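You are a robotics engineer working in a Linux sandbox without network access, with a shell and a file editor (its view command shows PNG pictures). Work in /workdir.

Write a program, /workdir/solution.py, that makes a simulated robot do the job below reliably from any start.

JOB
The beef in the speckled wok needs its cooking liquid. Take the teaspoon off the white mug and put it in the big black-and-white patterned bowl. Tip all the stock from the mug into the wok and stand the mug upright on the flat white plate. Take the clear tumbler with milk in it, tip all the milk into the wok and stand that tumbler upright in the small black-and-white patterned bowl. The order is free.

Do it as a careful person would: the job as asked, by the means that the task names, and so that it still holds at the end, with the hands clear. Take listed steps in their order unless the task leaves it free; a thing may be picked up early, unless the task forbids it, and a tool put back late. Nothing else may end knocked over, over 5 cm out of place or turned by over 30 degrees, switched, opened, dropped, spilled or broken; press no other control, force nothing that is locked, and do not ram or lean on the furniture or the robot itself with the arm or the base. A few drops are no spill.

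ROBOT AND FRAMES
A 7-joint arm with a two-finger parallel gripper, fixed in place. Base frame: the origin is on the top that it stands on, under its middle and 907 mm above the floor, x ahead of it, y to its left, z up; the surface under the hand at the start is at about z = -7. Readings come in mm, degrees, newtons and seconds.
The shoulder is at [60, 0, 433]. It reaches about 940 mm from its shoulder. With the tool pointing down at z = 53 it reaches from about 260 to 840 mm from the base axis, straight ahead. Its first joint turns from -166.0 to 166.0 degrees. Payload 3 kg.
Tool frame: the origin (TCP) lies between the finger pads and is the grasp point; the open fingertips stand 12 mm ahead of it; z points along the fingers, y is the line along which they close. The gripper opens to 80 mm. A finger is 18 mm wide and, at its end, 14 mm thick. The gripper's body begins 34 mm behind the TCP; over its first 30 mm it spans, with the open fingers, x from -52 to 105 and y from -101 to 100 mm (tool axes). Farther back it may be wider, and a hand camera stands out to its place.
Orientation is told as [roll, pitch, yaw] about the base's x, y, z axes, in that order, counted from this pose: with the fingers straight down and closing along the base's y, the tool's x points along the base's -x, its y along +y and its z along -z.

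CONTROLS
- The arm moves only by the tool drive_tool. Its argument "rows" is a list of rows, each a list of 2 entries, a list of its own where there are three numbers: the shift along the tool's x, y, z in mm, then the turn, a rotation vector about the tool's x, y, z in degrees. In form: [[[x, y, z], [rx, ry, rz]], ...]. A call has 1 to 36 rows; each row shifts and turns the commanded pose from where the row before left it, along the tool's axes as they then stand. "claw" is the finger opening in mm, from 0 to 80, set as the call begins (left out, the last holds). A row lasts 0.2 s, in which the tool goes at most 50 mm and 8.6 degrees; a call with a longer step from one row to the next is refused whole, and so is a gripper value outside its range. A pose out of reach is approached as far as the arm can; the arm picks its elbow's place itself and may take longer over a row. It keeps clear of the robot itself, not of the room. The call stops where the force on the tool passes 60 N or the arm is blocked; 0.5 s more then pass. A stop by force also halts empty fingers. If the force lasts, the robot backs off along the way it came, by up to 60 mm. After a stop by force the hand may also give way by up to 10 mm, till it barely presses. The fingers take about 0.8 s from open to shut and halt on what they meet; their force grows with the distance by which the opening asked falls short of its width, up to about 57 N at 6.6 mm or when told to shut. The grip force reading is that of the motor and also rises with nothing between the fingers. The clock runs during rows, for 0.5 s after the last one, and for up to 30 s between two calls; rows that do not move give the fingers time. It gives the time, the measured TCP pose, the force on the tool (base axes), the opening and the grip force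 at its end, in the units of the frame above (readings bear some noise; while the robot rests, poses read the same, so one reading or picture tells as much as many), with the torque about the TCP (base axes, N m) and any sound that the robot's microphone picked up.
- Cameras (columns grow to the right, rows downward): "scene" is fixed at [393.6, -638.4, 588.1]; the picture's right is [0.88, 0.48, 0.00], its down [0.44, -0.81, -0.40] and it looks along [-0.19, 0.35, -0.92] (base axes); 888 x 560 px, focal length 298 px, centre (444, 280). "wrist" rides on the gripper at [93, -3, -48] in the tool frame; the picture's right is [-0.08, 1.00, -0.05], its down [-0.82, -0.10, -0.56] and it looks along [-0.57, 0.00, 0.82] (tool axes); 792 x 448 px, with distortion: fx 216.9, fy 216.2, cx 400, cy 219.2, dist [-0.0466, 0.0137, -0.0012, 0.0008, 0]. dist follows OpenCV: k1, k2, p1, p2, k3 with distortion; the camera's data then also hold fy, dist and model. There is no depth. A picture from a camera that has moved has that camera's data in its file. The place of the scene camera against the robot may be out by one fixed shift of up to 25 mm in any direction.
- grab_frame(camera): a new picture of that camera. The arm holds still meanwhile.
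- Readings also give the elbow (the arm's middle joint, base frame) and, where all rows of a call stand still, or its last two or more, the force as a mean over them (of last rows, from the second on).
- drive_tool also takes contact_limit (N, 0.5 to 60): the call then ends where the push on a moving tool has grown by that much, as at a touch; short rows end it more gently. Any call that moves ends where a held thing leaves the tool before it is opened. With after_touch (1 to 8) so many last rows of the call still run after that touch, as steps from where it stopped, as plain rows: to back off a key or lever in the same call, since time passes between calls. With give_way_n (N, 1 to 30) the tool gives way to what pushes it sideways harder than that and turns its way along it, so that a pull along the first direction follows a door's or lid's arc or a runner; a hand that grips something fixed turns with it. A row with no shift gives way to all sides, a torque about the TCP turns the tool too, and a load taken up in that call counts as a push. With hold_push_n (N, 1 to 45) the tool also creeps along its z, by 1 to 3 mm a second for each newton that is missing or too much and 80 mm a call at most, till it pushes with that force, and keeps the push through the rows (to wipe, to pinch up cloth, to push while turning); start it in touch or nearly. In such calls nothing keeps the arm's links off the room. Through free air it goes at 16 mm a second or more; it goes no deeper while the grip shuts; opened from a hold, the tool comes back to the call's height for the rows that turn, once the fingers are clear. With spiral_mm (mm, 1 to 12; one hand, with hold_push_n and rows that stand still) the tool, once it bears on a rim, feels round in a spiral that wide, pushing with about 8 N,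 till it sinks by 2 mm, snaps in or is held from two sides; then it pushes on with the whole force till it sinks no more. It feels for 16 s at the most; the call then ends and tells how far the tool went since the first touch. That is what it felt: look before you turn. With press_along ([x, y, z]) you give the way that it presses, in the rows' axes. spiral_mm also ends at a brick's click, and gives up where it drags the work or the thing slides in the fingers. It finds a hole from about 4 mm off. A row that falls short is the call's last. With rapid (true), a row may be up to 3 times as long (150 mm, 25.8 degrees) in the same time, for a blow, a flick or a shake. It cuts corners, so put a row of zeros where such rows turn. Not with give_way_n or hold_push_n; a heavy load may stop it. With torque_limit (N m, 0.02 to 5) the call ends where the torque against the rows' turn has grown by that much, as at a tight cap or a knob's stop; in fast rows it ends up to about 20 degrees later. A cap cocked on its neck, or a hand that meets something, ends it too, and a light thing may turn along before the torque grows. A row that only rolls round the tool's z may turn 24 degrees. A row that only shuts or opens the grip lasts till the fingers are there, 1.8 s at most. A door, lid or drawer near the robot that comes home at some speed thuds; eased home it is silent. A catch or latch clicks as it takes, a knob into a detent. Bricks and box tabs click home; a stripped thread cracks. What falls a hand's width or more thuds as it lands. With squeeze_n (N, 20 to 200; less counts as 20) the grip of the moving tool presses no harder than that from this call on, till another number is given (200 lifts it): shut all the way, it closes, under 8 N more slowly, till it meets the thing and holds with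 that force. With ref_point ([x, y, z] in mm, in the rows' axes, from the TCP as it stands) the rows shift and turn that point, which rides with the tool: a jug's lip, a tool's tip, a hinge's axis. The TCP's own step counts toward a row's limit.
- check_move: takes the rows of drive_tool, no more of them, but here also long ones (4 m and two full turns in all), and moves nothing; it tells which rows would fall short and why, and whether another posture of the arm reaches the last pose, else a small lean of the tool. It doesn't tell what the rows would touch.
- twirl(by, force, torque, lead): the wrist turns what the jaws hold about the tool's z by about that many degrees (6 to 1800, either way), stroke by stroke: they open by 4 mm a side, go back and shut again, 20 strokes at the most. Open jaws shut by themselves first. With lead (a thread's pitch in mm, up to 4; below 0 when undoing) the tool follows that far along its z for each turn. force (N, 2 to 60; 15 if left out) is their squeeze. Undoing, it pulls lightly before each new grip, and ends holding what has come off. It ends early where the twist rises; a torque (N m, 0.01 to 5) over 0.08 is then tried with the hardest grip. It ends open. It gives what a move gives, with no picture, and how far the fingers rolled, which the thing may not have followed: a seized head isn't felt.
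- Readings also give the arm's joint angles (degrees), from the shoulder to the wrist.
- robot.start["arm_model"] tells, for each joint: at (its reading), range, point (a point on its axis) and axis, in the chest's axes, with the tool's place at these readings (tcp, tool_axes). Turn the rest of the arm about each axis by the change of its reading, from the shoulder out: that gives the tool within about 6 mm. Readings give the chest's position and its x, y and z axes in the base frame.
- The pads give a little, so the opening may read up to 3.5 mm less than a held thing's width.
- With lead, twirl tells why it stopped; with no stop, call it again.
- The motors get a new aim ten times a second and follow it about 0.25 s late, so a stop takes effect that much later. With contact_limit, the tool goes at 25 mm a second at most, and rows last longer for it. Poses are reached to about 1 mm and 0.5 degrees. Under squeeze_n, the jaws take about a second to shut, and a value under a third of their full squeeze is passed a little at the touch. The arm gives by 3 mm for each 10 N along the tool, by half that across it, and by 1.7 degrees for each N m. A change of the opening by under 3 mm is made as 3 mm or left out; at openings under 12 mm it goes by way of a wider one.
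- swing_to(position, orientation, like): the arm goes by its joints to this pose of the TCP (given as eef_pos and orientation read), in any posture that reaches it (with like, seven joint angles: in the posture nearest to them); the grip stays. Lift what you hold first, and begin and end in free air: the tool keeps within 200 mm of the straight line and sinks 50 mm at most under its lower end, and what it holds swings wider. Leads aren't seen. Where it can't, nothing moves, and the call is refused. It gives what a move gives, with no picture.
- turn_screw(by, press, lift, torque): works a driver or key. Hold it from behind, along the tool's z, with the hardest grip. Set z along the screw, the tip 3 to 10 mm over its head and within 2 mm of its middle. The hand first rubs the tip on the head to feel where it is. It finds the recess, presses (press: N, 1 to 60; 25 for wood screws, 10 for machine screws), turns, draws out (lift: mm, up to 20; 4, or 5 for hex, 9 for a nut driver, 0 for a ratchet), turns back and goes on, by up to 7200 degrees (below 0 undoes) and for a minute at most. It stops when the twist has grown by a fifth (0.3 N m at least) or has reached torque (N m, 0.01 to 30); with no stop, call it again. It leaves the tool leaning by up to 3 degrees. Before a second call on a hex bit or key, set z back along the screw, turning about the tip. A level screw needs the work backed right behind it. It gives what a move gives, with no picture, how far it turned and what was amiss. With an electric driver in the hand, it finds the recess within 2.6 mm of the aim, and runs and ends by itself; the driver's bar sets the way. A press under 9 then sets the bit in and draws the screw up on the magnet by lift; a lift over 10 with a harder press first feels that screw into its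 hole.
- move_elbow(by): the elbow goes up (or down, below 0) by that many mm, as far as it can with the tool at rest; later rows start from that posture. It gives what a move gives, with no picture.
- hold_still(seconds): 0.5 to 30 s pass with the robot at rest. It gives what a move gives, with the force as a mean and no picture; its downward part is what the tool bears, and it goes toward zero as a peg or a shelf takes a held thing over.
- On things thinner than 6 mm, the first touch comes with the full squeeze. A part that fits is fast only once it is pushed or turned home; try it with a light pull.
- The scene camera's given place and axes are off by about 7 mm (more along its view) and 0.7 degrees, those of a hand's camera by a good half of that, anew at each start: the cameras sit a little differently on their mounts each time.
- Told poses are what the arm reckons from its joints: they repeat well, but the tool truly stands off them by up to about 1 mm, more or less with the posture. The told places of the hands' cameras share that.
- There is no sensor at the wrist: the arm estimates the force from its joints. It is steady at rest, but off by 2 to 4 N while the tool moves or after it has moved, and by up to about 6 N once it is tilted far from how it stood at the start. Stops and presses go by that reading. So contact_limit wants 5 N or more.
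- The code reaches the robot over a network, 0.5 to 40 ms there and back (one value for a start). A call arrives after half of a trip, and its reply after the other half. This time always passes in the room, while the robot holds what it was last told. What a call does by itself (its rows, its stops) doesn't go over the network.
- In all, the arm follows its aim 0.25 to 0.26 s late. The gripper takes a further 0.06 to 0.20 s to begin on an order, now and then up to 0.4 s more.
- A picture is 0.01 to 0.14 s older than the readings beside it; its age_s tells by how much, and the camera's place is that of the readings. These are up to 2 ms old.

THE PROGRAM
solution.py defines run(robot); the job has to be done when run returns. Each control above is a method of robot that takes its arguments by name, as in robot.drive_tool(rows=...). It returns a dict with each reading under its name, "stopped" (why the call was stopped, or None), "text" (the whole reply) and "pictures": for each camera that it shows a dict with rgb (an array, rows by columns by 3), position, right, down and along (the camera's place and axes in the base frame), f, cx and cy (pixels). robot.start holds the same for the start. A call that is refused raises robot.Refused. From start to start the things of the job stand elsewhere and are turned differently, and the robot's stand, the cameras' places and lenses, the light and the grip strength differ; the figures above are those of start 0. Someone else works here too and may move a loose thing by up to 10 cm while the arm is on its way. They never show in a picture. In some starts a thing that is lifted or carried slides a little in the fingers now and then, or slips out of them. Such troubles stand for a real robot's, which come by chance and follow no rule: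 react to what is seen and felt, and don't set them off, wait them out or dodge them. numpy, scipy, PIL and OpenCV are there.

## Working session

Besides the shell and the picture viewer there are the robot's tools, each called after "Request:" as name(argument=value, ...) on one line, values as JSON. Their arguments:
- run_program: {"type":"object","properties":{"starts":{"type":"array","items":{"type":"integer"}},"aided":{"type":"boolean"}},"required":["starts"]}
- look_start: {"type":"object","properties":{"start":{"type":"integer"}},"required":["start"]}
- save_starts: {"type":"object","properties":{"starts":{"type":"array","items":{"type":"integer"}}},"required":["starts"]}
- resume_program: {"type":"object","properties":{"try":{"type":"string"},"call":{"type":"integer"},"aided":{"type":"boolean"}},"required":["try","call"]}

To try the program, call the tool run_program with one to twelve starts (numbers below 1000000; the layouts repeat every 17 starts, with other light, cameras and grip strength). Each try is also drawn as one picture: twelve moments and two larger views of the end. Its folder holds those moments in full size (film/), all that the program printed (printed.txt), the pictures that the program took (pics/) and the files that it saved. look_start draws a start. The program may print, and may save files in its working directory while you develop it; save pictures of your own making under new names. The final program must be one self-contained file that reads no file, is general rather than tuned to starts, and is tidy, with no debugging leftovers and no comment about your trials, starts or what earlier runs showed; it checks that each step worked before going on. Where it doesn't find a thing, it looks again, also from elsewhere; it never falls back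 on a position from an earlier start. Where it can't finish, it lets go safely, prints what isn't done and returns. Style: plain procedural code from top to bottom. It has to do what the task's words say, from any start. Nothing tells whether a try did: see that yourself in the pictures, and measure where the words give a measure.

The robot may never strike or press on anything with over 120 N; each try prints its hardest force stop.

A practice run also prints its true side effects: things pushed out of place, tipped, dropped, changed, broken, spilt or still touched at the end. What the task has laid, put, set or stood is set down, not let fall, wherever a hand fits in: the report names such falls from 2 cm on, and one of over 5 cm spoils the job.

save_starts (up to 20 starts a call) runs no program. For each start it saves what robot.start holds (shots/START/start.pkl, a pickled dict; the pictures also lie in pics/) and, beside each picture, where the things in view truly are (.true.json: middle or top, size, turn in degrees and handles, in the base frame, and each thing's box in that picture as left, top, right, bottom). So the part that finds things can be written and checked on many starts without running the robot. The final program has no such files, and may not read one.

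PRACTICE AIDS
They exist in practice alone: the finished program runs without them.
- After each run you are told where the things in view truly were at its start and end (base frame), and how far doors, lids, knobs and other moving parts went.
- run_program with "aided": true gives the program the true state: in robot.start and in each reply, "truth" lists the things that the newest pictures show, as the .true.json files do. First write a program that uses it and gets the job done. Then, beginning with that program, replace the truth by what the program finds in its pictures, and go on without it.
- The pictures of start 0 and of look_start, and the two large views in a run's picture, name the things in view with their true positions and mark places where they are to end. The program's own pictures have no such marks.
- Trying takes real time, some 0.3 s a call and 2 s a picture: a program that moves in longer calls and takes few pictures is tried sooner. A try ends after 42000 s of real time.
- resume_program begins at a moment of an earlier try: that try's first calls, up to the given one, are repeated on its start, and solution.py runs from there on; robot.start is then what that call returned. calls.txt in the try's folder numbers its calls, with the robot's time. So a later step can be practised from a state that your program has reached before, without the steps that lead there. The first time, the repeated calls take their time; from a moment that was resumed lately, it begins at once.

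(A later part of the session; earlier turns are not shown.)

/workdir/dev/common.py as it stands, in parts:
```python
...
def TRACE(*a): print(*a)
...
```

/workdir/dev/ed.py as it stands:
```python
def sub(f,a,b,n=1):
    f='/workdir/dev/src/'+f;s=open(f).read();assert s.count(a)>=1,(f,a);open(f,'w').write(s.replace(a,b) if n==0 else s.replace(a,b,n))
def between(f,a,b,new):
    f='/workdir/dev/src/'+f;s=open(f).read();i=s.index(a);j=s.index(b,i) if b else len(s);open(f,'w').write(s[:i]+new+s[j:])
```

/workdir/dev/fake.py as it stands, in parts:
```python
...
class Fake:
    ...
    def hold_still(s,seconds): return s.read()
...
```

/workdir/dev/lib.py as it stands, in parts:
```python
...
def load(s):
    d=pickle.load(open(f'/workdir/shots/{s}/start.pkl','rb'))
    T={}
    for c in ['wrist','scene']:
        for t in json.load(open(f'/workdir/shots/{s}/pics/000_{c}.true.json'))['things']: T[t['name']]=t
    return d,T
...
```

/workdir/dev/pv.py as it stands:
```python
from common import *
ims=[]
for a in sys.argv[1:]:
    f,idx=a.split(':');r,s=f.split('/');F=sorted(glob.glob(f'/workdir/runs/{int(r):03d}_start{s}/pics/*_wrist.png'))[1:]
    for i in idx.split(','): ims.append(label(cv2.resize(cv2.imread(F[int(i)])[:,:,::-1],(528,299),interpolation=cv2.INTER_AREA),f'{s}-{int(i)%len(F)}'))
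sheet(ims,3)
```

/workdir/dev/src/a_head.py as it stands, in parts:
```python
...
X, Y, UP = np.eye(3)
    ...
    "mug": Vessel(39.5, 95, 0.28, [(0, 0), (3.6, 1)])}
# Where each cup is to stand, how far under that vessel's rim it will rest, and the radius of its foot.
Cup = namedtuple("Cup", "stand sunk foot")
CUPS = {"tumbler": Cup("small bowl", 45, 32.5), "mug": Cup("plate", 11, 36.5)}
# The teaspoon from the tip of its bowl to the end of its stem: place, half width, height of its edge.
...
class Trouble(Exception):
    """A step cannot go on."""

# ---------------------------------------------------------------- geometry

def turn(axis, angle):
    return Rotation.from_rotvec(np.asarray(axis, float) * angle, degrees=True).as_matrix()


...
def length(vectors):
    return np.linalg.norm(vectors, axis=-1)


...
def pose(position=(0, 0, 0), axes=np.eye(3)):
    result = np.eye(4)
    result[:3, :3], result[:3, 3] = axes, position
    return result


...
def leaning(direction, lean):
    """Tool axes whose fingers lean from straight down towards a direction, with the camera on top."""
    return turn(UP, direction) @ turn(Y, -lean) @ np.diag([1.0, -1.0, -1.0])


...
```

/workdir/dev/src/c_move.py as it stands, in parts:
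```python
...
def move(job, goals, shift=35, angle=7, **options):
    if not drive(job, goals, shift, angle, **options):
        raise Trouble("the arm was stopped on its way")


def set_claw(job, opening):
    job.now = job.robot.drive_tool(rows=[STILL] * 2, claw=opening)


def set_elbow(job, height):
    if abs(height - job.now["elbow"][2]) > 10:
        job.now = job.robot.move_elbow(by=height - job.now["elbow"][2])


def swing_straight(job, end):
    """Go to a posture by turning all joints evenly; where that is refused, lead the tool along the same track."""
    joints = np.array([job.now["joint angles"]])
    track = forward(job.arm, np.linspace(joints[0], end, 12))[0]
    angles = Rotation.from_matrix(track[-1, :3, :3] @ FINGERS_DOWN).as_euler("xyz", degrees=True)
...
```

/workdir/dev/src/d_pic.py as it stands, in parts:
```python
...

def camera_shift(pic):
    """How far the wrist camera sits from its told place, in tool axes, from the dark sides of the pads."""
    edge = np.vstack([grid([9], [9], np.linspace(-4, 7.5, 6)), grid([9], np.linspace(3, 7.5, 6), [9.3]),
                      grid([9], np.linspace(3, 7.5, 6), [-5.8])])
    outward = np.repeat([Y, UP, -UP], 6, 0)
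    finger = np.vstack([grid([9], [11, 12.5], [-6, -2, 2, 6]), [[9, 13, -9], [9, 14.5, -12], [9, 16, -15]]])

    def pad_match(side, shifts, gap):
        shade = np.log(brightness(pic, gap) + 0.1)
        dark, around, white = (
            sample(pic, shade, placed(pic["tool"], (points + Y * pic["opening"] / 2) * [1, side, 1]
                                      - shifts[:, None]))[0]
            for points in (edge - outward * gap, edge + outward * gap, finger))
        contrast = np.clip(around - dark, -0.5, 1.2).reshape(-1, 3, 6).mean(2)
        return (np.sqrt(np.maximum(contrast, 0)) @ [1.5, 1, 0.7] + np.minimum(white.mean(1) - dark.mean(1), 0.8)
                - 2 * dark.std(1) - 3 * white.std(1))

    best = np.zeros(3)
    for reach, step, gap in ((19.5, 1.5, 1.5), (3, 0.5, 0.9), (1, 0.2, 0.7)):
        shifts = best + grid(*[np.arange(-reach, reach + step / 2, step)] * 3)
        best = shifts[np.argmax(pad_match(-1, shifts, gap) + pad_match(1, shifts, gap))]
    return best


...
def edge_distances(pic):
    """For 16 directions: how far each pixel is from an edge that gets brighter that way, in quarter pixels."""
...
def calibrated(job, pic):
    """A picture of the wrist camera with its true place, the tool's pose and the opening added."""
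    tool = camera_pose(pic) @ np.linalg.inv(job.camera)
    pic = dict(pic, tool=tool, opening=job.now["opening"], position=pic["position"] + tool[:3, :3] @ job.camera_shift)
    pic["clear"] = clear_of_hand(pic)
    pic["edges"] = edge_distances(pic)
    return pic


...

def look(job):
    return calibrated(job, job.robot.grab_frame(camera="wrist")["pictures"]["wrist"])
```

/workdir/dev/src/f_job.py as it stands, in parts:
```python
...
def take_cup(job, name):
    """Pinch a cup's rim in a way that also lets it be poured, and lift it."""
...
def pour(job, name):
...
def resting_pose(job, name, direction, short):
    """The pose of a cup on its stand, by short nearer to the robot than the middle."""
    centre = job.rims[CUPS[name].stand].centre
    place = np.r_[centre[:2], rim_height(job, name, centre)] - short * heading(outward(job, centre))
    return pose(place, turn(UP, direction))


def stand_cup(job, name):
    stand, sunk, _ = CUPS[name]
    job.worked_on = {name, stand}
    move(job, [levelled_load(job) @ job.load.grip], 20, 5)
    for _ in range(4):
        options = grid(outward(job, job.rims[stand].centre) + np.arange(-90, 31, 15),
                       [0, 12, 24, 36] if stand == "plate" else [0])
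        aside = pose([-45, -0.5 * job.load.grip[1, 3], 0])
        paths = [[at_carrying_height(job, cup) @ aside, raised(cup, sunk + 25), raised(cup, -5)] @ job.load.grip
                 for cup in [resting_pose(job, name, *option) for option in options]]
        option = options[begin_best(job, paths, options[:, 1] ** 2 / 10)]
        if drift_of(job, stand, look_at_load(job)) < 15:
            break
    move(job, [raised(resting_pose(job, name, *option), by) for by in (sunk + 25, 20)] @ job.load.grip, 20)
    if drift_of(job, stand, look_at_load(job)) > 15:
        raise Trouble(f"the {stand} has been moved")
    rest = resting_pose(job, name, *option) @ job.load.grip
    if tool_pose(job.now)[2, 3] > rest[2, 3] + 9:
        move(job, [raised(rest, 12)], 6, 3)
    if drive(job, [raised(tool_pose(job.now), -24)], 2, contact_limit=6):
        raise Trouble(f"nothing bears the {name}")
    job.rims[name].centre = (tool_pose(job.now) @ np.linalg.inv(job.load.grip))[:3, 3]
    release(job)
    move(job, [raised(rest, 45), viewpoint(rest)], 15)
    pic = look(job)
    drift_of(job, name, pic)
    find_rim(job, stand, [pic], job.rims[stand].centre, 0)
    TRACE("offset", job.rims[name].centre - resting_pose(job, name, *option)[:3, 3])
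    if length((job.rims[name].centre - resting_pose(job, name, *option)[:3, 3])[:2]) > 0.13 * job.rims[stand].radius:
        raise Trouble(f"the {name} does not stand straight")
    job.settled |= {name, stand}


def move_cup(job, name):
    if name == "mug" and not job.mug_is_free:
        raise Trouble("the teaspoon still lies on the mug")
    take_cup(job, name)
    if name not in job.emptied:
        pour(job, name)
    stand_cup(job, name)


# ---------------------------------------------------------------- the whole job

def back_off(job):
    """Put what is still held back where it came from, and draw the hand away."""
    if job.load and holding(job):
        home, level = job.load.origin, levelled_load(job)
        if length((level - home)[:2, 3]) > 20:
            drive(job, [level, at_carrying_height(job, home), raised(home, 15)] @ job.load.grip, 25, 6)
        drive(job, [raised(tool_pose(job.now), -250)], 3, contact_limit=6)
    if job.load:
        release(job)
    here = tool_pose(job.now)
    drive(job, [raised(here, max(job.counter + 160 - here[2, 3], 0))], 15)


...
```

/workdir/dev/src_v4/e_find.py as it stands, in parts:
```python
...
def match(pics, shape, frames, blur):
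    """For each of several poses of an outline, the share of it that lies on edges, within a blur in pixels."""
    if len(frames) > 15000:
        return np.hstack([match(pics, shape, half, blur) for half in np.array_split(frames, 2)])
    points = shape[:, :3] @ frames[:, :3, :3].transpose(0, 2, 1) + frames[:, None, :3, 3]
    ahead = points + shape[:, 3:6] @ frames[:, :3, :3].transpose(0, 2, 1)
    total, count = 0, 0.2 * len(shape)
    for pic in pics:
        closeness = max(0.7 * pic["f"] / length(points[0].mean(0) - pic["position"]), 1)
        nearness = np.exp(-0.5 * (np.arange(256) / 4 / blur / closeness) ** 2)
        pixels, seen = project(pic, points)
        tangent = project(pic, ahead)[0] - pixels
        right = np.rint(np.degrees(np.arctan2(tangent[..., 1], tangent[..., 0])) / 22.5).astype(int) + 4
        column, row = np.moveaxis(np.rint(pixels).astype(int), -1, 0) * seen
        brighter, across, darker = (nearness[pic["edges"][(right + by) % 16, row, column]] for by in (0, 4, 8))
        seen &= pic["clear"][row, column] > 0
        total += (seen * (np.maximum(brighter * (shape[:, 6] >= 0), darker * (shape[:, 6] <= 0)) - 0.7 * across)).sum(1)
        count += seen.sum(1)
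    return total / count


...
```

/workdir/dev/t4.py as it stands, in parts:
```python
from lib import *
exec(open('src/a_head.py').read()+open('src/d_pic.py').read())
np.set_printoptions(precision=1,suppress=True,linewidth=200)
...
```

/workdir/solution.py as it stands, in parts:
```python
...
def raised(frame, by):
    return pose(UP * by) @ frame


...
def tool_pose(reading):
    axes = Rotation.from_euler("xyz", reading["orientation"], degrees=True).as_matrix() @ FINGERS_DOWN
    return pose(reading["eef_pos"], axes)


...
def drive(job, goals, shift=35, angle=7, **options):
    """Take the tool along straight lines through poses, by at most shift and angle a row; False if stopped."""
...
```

View /workdir/dev/o.png

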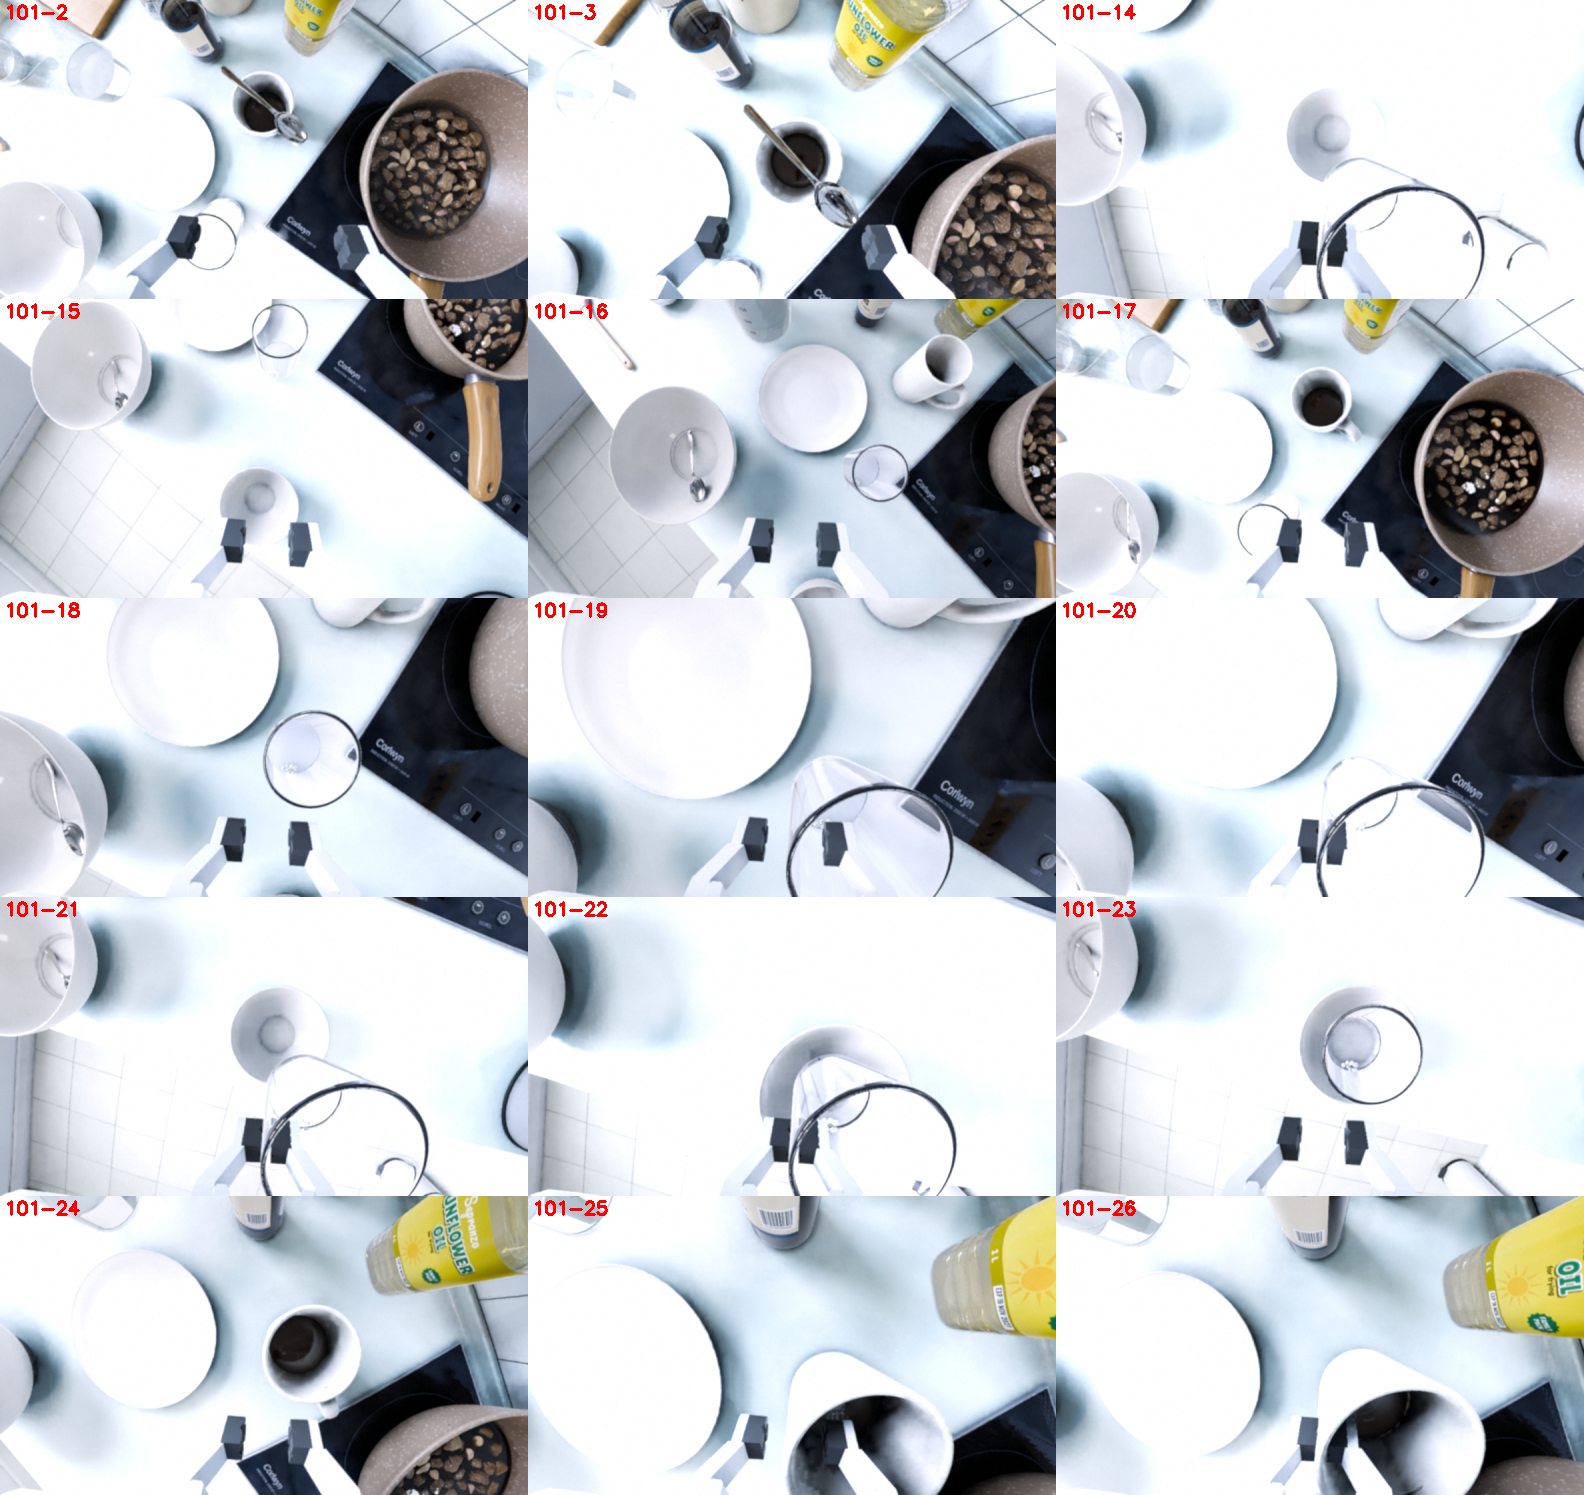

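```bash
cd /workdir/dev; grep grab ../runs/035_start107/calls.txt | awk '{printf "%d:c%s@%s ", NR-1, $1, $2}'; python pv.py 35/107:5,8,9,12,13,-13,-12,-11,-10,-9,-3,-2
```

```text
0:c5@9.9 1:c7@11.7 2:c9@14.0 3:c11@17.7 4:c14@21.9 5:c16@25.2 6:c24@37.4 7:c26@39.0 8:c28@40.7 9:c30@44.4 10:c39@80.2 11:c41@82.6 12:c43@84.2 13:c45@88.4 14:c48@92.0 15:c51@94.7 16:c54@98.8 17:c57@103.9 18:c60@111.7 19:c65@122.7 20:c67@125.0 21:c72@131.7 22:c75@133.9 23:c77@135.6 24:c79@137.2 25:c82@142.6 26:c84@144.2 27:c86@145.9 28:c88@149.4 29:c98@191.5 30:c103@197.4 31:c105@200.7 32:c108@204.3 33:c111@207.1 34:c114@211.4 35:c117@216.4 36:c120@224.3 37:c126@237.4 38:c128@239.4 39:c137@256.6 40:c139@258.2 41:c141@259.9 42:c143@263.9 43:c146@267.5 44:c149@270.8 45:c151@272.2 46:c154@275.8 47:c157@278.5 48:c161@285.3 49:c163@287.3 50:c168@293.8 
```

View /workdir/dev/o.png

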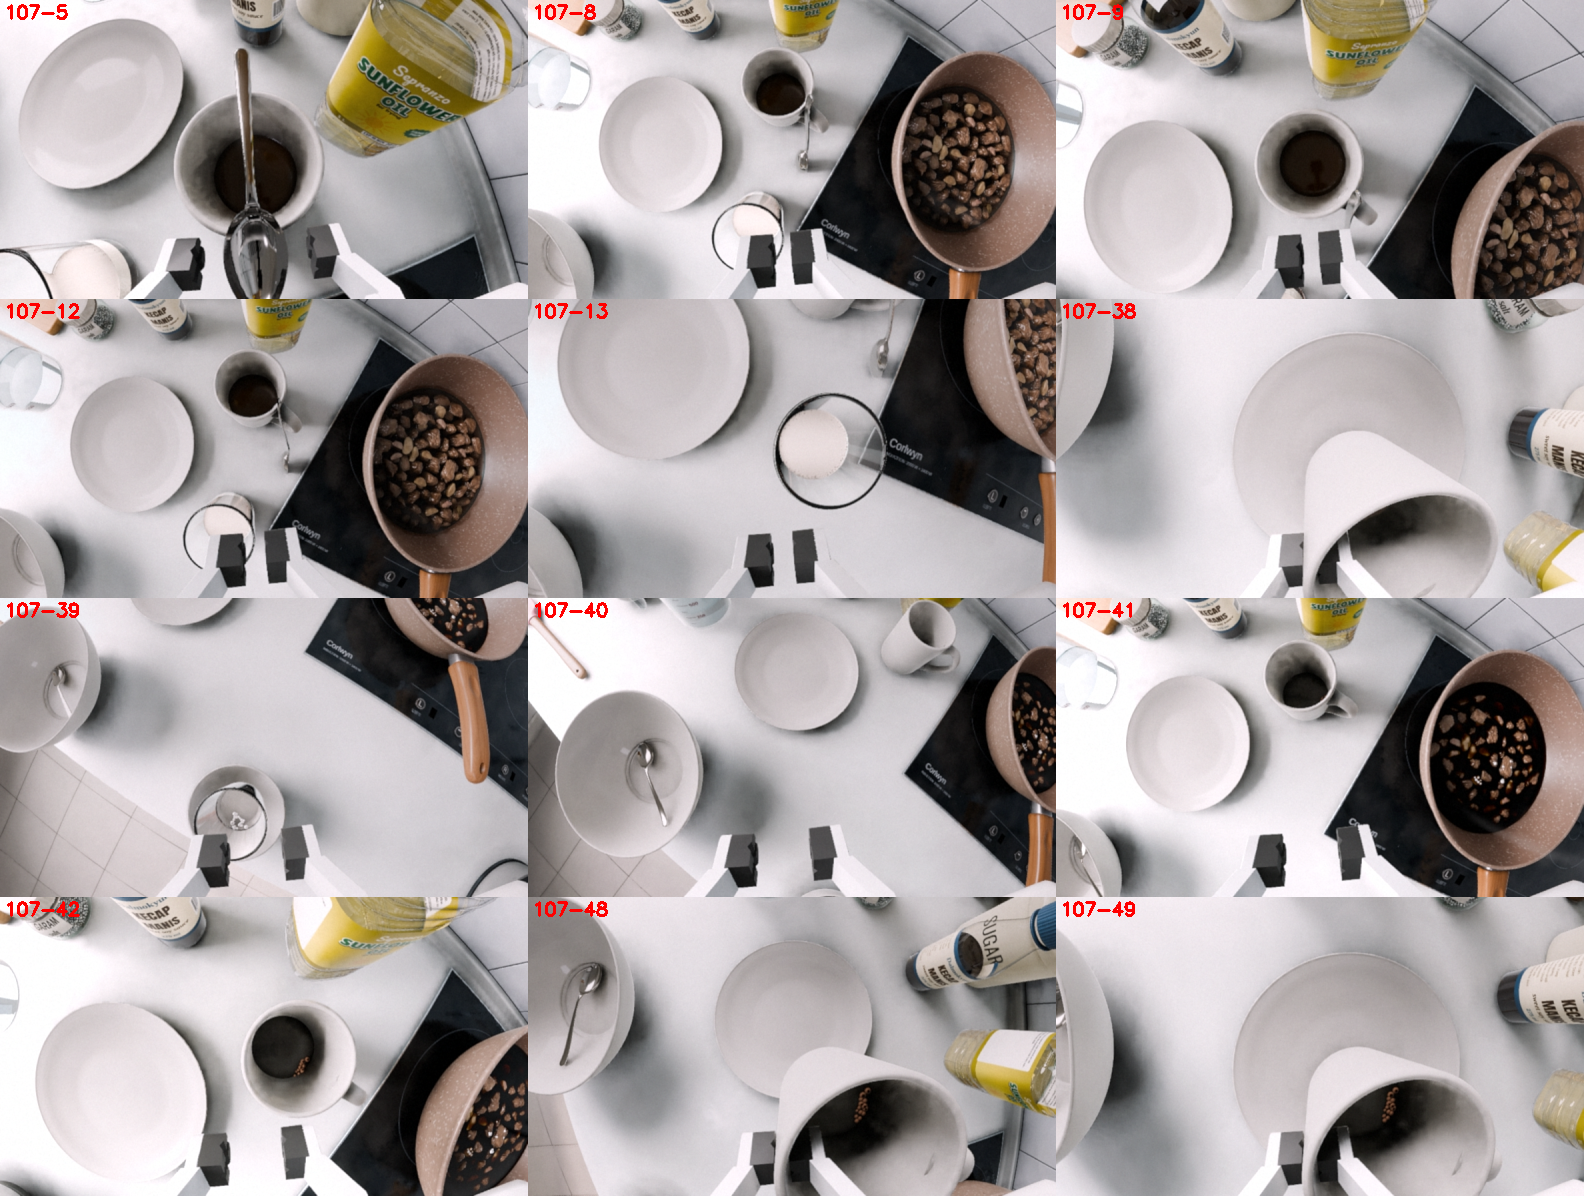

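```bash
cd /workdir; sed -n 126,136p runs/035_start107/calls.txt | tr '\n' ';'; cat dev/final_v1.py > solution.py; cat >> solution.py <<'E'

def run(robot):
    job = SimpleNamespace(robot=robot, now=robot.start)
    def show(o):
        print(o['time'], o['eef_pos'], o['orientation'], o['wrist_force'], o['opening'], o['gripper_force'], o['stopped'], [(t['centre'], t['tilt']) for t in o.get("truth", []) if t['name'] in ('mug',)])
    show(job.now); print(job.now['joint angles'])
    for _ in range(4):
        drive(job, [raised(tool_pose(job.now), -8)], 2, contact_limit=6); show(job.now)
E
```

```text
126 237.4 s grab_frame;127 239.4 s drive_tool;128 239.4 s grab_frame;129 240.6 s drive_tool;130 242.5 s drive_tool;131 246.6 s drive_tool;132 248.6 s drive_tool;133 249.7 s drive_tool;134 251.4 s drive_tool;135 254.1 s swing_to;136 256.6 s swing_to;
```

Request:
resume_program(try="035_start107", call=129, aided=true)

```text
start 107: the program ran to its end; ended at 246 s after 4 calls; force stops 0; side effects: mug is still touched; picture: runs/038_start107/film.png
truly, at the start (base frame, mm): teaspoon middle [317.0, -780.0, 95.0], turned 130.0 degrees; serving bowl middle [735.0, -593.0, 37.0], turned 136.0 degrees; mug middle [305.0, -766.0, 42.0], turned 130.0 degrees; speckled wok middle [90.0, -557.0, 52.0], turned 71.0 degrees; side plate middle [507.0, -751.0, 4.0], turned 135.0 degrees; tumbler middle [380.0, -620.0, 40.0], turned 137.0 degrees; cereal bowl middle [480.0, -361.0, 23.0], turned 92.0 degrees; left zone key middle [146.0, -461.0, -1.0], slid to -0.0 (shut 0.0, open 2.0); minus key middle [74.0, -399.0, -1.0], slid to -0.0 (shut 0.0, open 2.0); plus key middle [36.0, -366.0, -1.0], slid to -0.0 (shut 0.0, open 2.0); shallot slice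 middle [49.0, -537.0, 24.0], turned 173.0 degrees; beef chunk middle [66.0, -548.0, 21.0], turned 119.0 degrees; garlic slice middle [75.0, -566.0, 26.0], turned -179.0 degrees; beef chunk middle [45.0, -552.0, 21.0], turned 154.0 degrees; beef chunk middle [105.0, -576.0, 18.0], turned 133.0 degrees; shallot slice middle [45.0, -571.0, 27.0], turned 180.0 degrees
truly, at the end (base frame, mm): serving bowl middle [735.0, -593.0, 37.0], turned 136.0 degrees; mug middle [478.0, -737.0, 48.0], turned -178.0 degrees; speckled wok middle [90.0, -557.0, 52.0], turned 71.0 degrees; side plate middle [507.0, -751.0, 4.0], turned 135.0 degrees; tumbler middle [478.0, -359.0, 53.0], turned 169.0 degrees; cereal bowl middle [478.0, -359.0, 23.0], turned 92.0 degrees; sweet soy bottle middle [418.0, -926.0, 86.0], turned -178.0 degrees; lid middle [552.0, -963.0, 48.0], turned -176.0 degrees; salt jar middle [552.0, -963.0, 23.0], turned -176.0 degrees; sunflower oil bottle middle [269.0, -889.0, 131.0], turned -177.0 degrees; canister middle [362.0, -1022.0, 62.0], turned 139.0 degrees; lid middle [362.0, -1022.0, 137.0], turned 139.0 degrees; lid middle [269.0, -889.0, 262.0], turned -177.0 degrees; beef chunk middle [156.0, -675.0, 27.0], turned 46.0 degrees; beef chunk middle [138.0, -650.0, 19.0], turned 115.0 degrees; beef chunk middle [132.0, -708.0, 28.0], turned 26.0 degrees
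truly, parts that move: left zone key slides from 0 (shut) to 2 (open) mm: -0 at the start, -0 to -0 on the way, -0 at the end; minus key slides from 0 (shut) to 2 (open) mm: -0 at the start, -0 to -0 on the way, -0 at the end; plus key slides from 0 (shut) to 2 (open) mm: -0 at the start, -0 to -0 on the way, -0 at the end; right zone key slides from 0 (shut) to 2 (open) mm: -0 at the start, -0 to -0 on the way, -0 at the end
240.6 [515.2, -705.9, 97.5] [2.4, 16.2, 151.9] [0.9, 0.1, -0.2] 5.1 67.9 None [([482.0, -740.0, 67.0], 2)]
[-69.2, 92.2, 41.9, 26.6, -41.0, 52.7, -204.4]
242.3 [514.0, -704.8, 90.1] [2.4, 16.2, 151.9] [-1.1, 1.4, 0.8] 5.1 68.2 None [([481.0, -739.0, 59.0], 2)]
243.6 [514.0, -704.8, 86.8] [2.5, 16.5, 151.7] [-2.8, 0.5, 0.1] 5.1 68.3 None [([480.0, -739.0, 56.0], 2)]
245.1 [511.7, -703.8, 79.2] [2.6, 16.4, 151.7] [-1.2, 2.5, 2.8] 5.1 68.1 None [([478.0, -737.0, 48.0], 2)]
246.2 [512.1, -703.8, 79.2] [2.5, 16.3, 151.7] [-1.4, 1.4, 3.0] 5.1 67.7 stopped in row 3: the force on the tool changed by as much as was asked; the commanded pose now lies on the row's line, as far along as the tool got [([478.0, -737.0, 48.0], 2)]
```

```bash
cd /workdir/dev; python - <<'E'
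from ed import *
sub('c_move.py','''        raise Trouble("the arm was stopped on its way")


def set_claw''','''        raise Trouble("the arm was stopped on its way")
    if length(goals[-1][:3, 3] - job.now["eef_pos"]) > 15:
        raise Trouble("the arm does not reach far enough")


def lower_to_touch(job, depth):
    """Lower the tool by at most a depth, until something bears it; a stretched arm gets there only bit by bit."""
    bottom = job.now["eef_pos"][2] - depth
    for _ in range(8):
        left = job.now["eef_pos"][2] - bottom
        if left > 2 and not drive(job, [raised(tool_pose(job.now), -left)], 2, contact_limit=6):
            return True
    return False


def set_claw''')
sub('f_job.py','    if drive(job, [raised(tool_pose(job.now), -24)], 2, contact_limit=6):','    if not lower_to_touch(job, 28):')
sub('f_job.py','        drive(job, [raised(tool_pose(job.now), -250)], 3, contact_limit=6)','        lower_to_touch(job, 250)')
sub('d_pic.py','''    pic["edges"] = edge_distances(pic)
''','''    pic["edges"] = edge_distances(pic)
    pic["glare"] = cv2.erode(cv2.blur(pic["rgb"], (3, 3)).min(2), np.ones((5, 5))) > 244  # too bright to show edges
''')
sub('e_find.py','        count += seen.sum(1)\n','        count += (seen * (1 - 0.7 * pic["glare"][row, column])).sum(1)\n')
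E
sed -i 's/p\[.edges.\]=edge_distances(p);return p/p["edges"]=edge_distances(p);p["glare"]=cv2.erode(cv2.blur(p["rgb"], (3, 3)).min(2), np.ones((5, 5))) > 244;return p/' common.py
cat > t1.py <<'E'
from common import *
R=[]
def st(s,im):
    g=im.astype(np.float32).mean(2);b=cv2.GaussianBlur(g,(0,0),1);gr=np.hypot(cv2.Sobel(b,-1,1,0),cv2.Sobel(b,-1,0,1));b2=cv2.GaussianBlur(g,(0,0),2.5);gr2=np.hypot(cv2.Sobel(b2,-1,1,0),cv2.Sobel(b2,-1,0,1))
    R.append((s,(im.min(2)>244).mean(),np.percentile(g,70),np.median(np.abs(g-b)),np.percentile(gr,99.7)/np.percentile(gr2,99.7),g.mean()))
for s in [*range(80),*range(1000,1100)]: st(s,load(s)[0]['pictures']['wrist']['rgb'])
for s in range(100,112): st(s,cv2.imread(f'/workdir/runs/035_start{s}/pics/000_wrist.png'))
for k,sg,n in ((1,-1,'burnt'),(5,-1,'bright'),(2,1,'dark'),(3,-1,'noisy'),(4,1,'blur')): print(n,[(r[0],round(float(r[k]),2)) for r in sorted(R,key=lambda r:sg*r[k])[:9]])
F=sorted(glob.glob('/workdir/runs/035_start101/pics/*_wrist.png'))[1:]
im=cv2.imread(F[14]);print(np.percentile(im[20:100,450:700].reshape(-1,3),[0,1,10,50],axis=0))
E
python t1.py; python pv.py 35/101:27,30,31,32,35,36,42,48,54
```

```text
burnt [(101, 0.32), (1060, 0.3), (73, 0.26), (1093, 0.23), (63, 0.19), (79, 0.19), (16, 0.16), (1032, 0.16), (1003, 0.14)]
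bright [(1060, 212.11), (73, 207.08), (26, 193.76), (11, 192.38), (16, 191.62), (70, 189.45), (1081, 187.6), (79, 186.19), (13, 185.17)]
dark [(66, 156.33), (1012, 158.0), (104, 160.33), (1014, 160.67), (1080, 161.33), (1042, 163.0), (69, 164.0), (4, 164.33), (19, 164.33)]
noisy [(5, 1.55), (1022, 1.52), (1026, 1.45), (1096, 1.38), (1033, 1.38), (1083, 1.37), (1031, 1.37), (40, 1.37), (1004, 1.34)]
blur [(1069, 1.56), (57, 1.61), (1098, 1.63), (36, 1.63), (1066, 1.63), (48, 1.64), (1, 1.64), (73, 1.64), (0, 1.65)]
[[251. 251. 251.]
 [253. 253. 253.]
 [254. 254. 254.]
 [255. 255. 255.]]
```

View /workdir/dev/o.png

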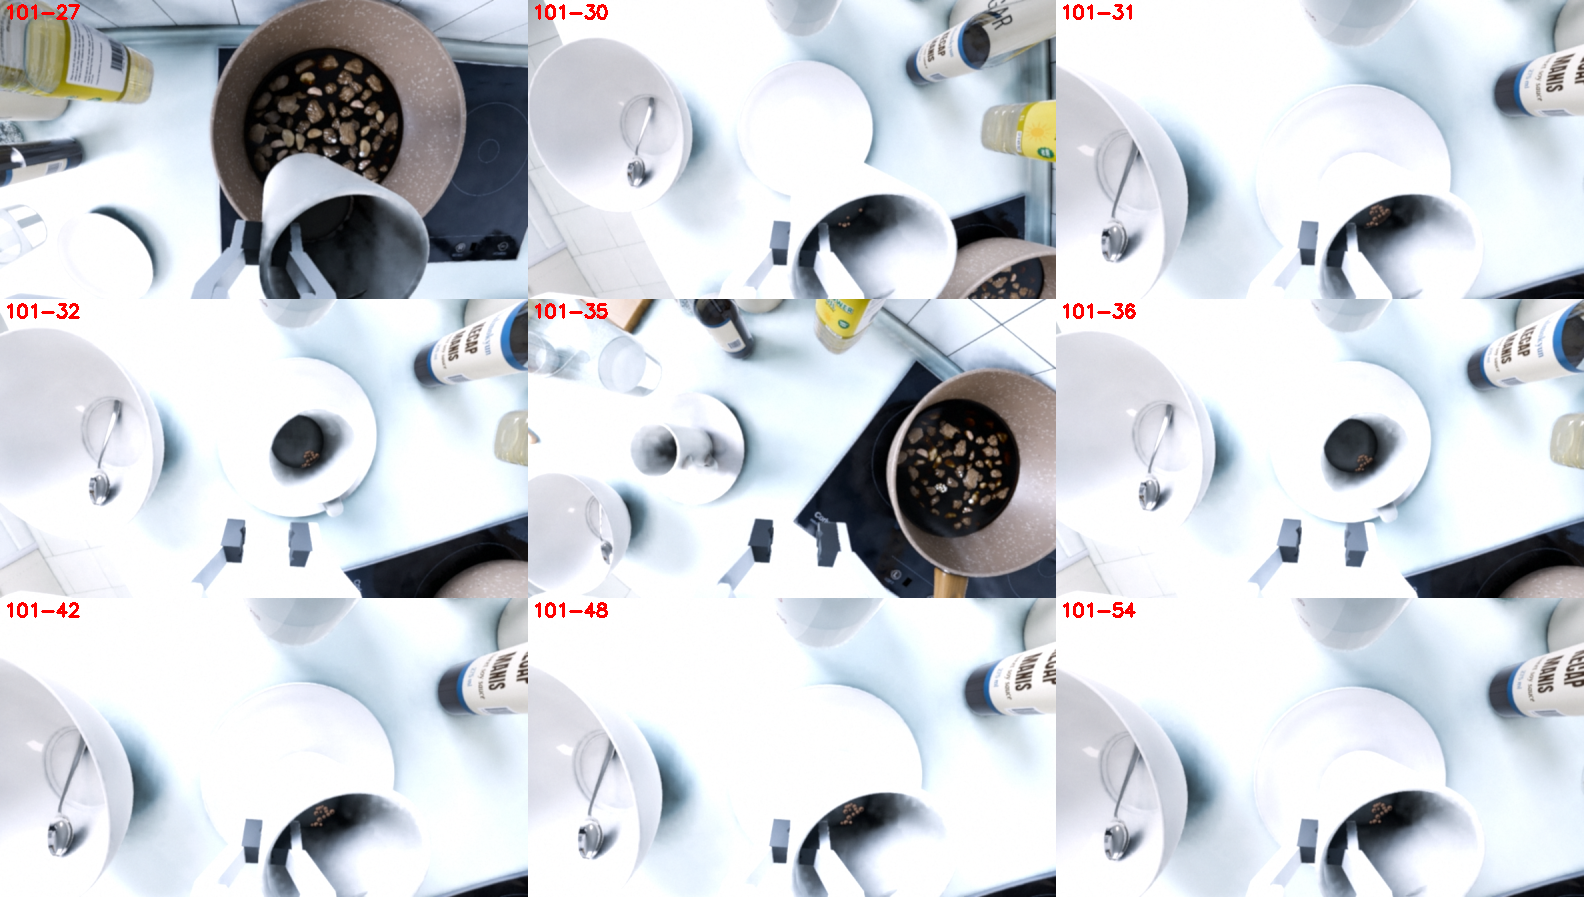

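```bash
cd /workdir/dev; python - <<'E'
from ed import *
sub('d_pic.py','''    pic["glare"] = cv2.erode(cv2.blur(pic["rgb"], (3, 3)).min(2), np.ones((5, 5))) > 244  # too bright to show edges
''','''    pic["glare"] = glare(pic)
''')
sub('d_pic.py','''def camera_shift(pic):''','''def glare(pic):
    """Which pixels are so overexposed that no edge can show there."""
    return cv2.erode(cv2.blur(pic["rgb"], (3, 3)).min(2), np.ones((5, 5))) > 244


def camera_shift(pic):''')
between('d_pic.py','def look(job):',None,'''def look(job):
    """A new picture of the wrist camera; if it is overexposed, the best of a few."""
    pics = []
    while not pics or (len(pics) < 4 and glare(pics[-1]).mean() > 0.12):
        pics.append(job.robot.grab_frame(camera="wrist")["pictures"]["wrist"])
    TRACE("glare", [round(float(glare(pic).mean()), 2) for pic in pics])
    return calibrated(job, min(pics, key=lambda pic: glare(pic).mean()))


''')
sub('a_head.py','''# Where each cup is to stand, how far under that vessel's rim it will rest, and the radius of its foot.
Cup = namedtuple("Cup", "stand sunk foot")
CUPS = {"tumbler": Cup("small bowl", 45, 32.5), "mug": Cup("plate", 11, 36.5)}''',
'''# Where each cup is to stand, how far under that vessel's rim it will rest, how far short of its middle it may be set,
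# and the radius of its foot.
Cup = namedtuple("Cup", "stand sunk shorts foot")
CUPS = {"tumbler": Cup("small bowl", 45, [0], 32.5), "mug": Cup("plate", 11, [0, 12, 24, 36], 36.5)}''')
sub('f_job.py','stand, sunk, _ = CUPS[name]','stand, sunk, shorts, _ = CUPS[name]')
sub('f_job.py','''np.arange(-90, 31, 15),
                       [0, 12, 24, 36] if stand == "plate" else [0])''','''np.arange(-90, 31, 15), shorts)''')
sub('f_job.py','''def stand_cup(job, name):
''','''def stands_straight(job, name):
    """Whether a cup's rim was seen where it lies when the cup is upright on its stand."""
    places = np.array([resting_pose(job, name, 0, short)[:2, 3] for short in CUPS[name].shorts])
    return length(places - job.rims[name].centre[:2]).min() < 0.13 * job.rims[CUPS[name].stand].radius


def stand_cup(job, name):
''')
between('f_job.py','    if length((job.rims[name].centre - resting_pose(job, name, *option)','# ------------------------------------------------------------','''

def move_cup(job, name):
    if name == "mug" and not job.mug_is_free:
        raise Trouble("the teaspoon still lies on the mug")
    if name not in job.emptied or not stands_straight(job, name):
        take_cup(job, name)
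        if name not in job.emptied:
            pour(job, name)
        stand_cup(job, name)
    if not stands_straight(job, name):
        raise Trouble(f"the {name} does not stand straight")
    job.settled |= {name, CUPS[name].stand}


''')
E
grep hold ../runs/035_start100/calls.txt; ./final.sh; cat >> ../solution.py <<'E'

def run(robot):
    job = SimpleNamespace(robot=robot, now=robot.start)
    def pic():
        p = robot.grab_frame(camera="wrist"); print([(t['centre'], t['tilt'], {k: v for k, v in t.items() if k not in ('centre', 'tilt', 'box')}) for t in p.get("truth", []) if t['name'] == 'mug']); return p["pictures"]["wrist"]["rgb"]
    ims = [pic()]
    job.now = robot.hold_still(seconds=6); ims.append(pic())
    for _ in range(2):
        t = tool_pose(job.now); axis = t[:3, :3] @ leaning(0, 25).T @ UP; about = np.cross(UP, axis); about /= length(about)
        drive(job, [pose(t[:3, 3] + UP * 12, turn(about, 12) @ t[:3, :3])], 10, 3); job.now = robot.hold_still(seconds=4); ims.append(pic())
    cv2.imwrite("drops.png", (255 * (np.vstack([np.hstack(ims[:2]), np.hstack(ims[2:])])[:, :, ::-1] / 255.) ** 0.6).astype(np.uint8))
E
```

```text
42 65.3 s hold_still
71 111.6 s hold_still
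1191 ../solution.py
```

Request:
resume_program(try="035_start100", call=71, aided=true)

```text
start 100: the program ran to its end; ended at 130 s after 9 calls; force stops 0; side effects: mug tipped; mug is still touched; picture: runs/039_start100/film.png
truly, at the start (base frame, mm): teaspoon middle [685.0, -423.0, 98.0], turned 174.0 degrees; serving bowl middle [913.0, -70.0, 40.0], turned 156.0 degrees; mug middle [667.0, -421.0, 45.0], turned 174.0 degrees; speckled wok middle [409.0, -404.0, 55.0], turned 118.0 degrees; side plate middle [841.0, -301.0, 7.0], turned 179.0 degrees; tumbler middle [644.0, -265.0, 43.0], turned 160.0 degrees; cereal bowl middle [673.0, 2.0, 26.0], turned -139.0 degrees
truly, at the end (base frame, mm): teaspoon middle [899.0, -58.0, 25.0], turned 136.0 degrees; serving bowl middle [913.0, -70.0, 40.0], turned 156.0 degrees; mug middle [493.0, -418.0, 242.0], turned 115.0 degrees; speckled wok middle [409.0, -404.0, 55.0], turned 118.0 degrees; side plate middle [841.0, -301.0, 7.0], turned 179.0 degrees; tumbler middle [672.0, 2.0, 56.0], turned -150.0 degrees; cereal bowl middle [672.0, 2.0, 26.0], turned -139.0 degrees; lid middle [739.0, -594.0, 265.0], turned -121.0 degrees; sunflower oil bottle middle [739.0, -594.0, 134.0], turned -121.0 degrees; left zone key middle [382.0, -280.0, 2.0], slid to -0.0 (shut 0.0, open 2.0); lid middle [812.0, -468.0, 176.0], turned -119.0 degrees; minus key middle [288.0, -271.0, 2.0], slid to -0.0 (shut 0.0, open 2.0); sweet soy bottle middle [812.0, -468.0, 89.0], turned -119.0 degrees; plus key middle [238.0, -266.0, 2.0], slid to -0.0 (shut 0.0, open 2.0); spice jar middle [834.0, -569.0, 477.0], turned 165.0 degrees; lid middle [885.0, -616.0, 140.0], turned 177.0 degrees
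truly, parts that move: top hob unit pan drawer slides from 0 (shut) to 475 (open) mm: 0 at the start, 0 to 0 on the way, 0 at the end; left zone key slides from 0 (shut) to 2 (open) mm: -0 at the start, -0 to -0 on the way, -0 at the end; minus key slides from 0 (shut) to 2 (open) mm: -0 at the start, -0 to -0 on the way, -0 at the end; top left unit drawer slides from 0 (shut) to 475 (open) mm: 0 at the start, 0 to 0 on the way, 0 at the end; plus key slides from 0 (shut) to 2 (open) mm: -0 at the start, -0 to -0 on the way, -0 at the end
[([489.0, -421.0, 200.0], 109, {'name': 'mug', 'size': [116.0, 78.0, 95.0], 'yaw': 120.0, 'foot_top_z': [134.0, 265.0], 'handles': [[457.0, -380.0, 184.0]]})]
[([489.0, -421.0, 200.0], 109, {'name': 'mug', 'size': [116.0, 78.0, 95.0], 'yaw': 120.0, 'foot_top_z': [134.0, 265.0], 'handles': [[457.0, -380.0, 184.0]]})]
[([492.0, -419.0, 221.0], 121, {'name': 'mug', 'size': [116.0, 78.0, 95.0], 'yaw': 117.0, 'foot_top_z': [151.0, 290.0], 'handles': [[462.0, -377.0, 205.0]]})]
[([493.0, -418.0, 242.0], 133, {'name': 'mug', 'size': [116.0, 78.0, 95.0], 'yaw': 115.0, 'foot_top_z': [171.0, 313.0], 'handles': [[466.0, -373.0, 226.0]]})]
```

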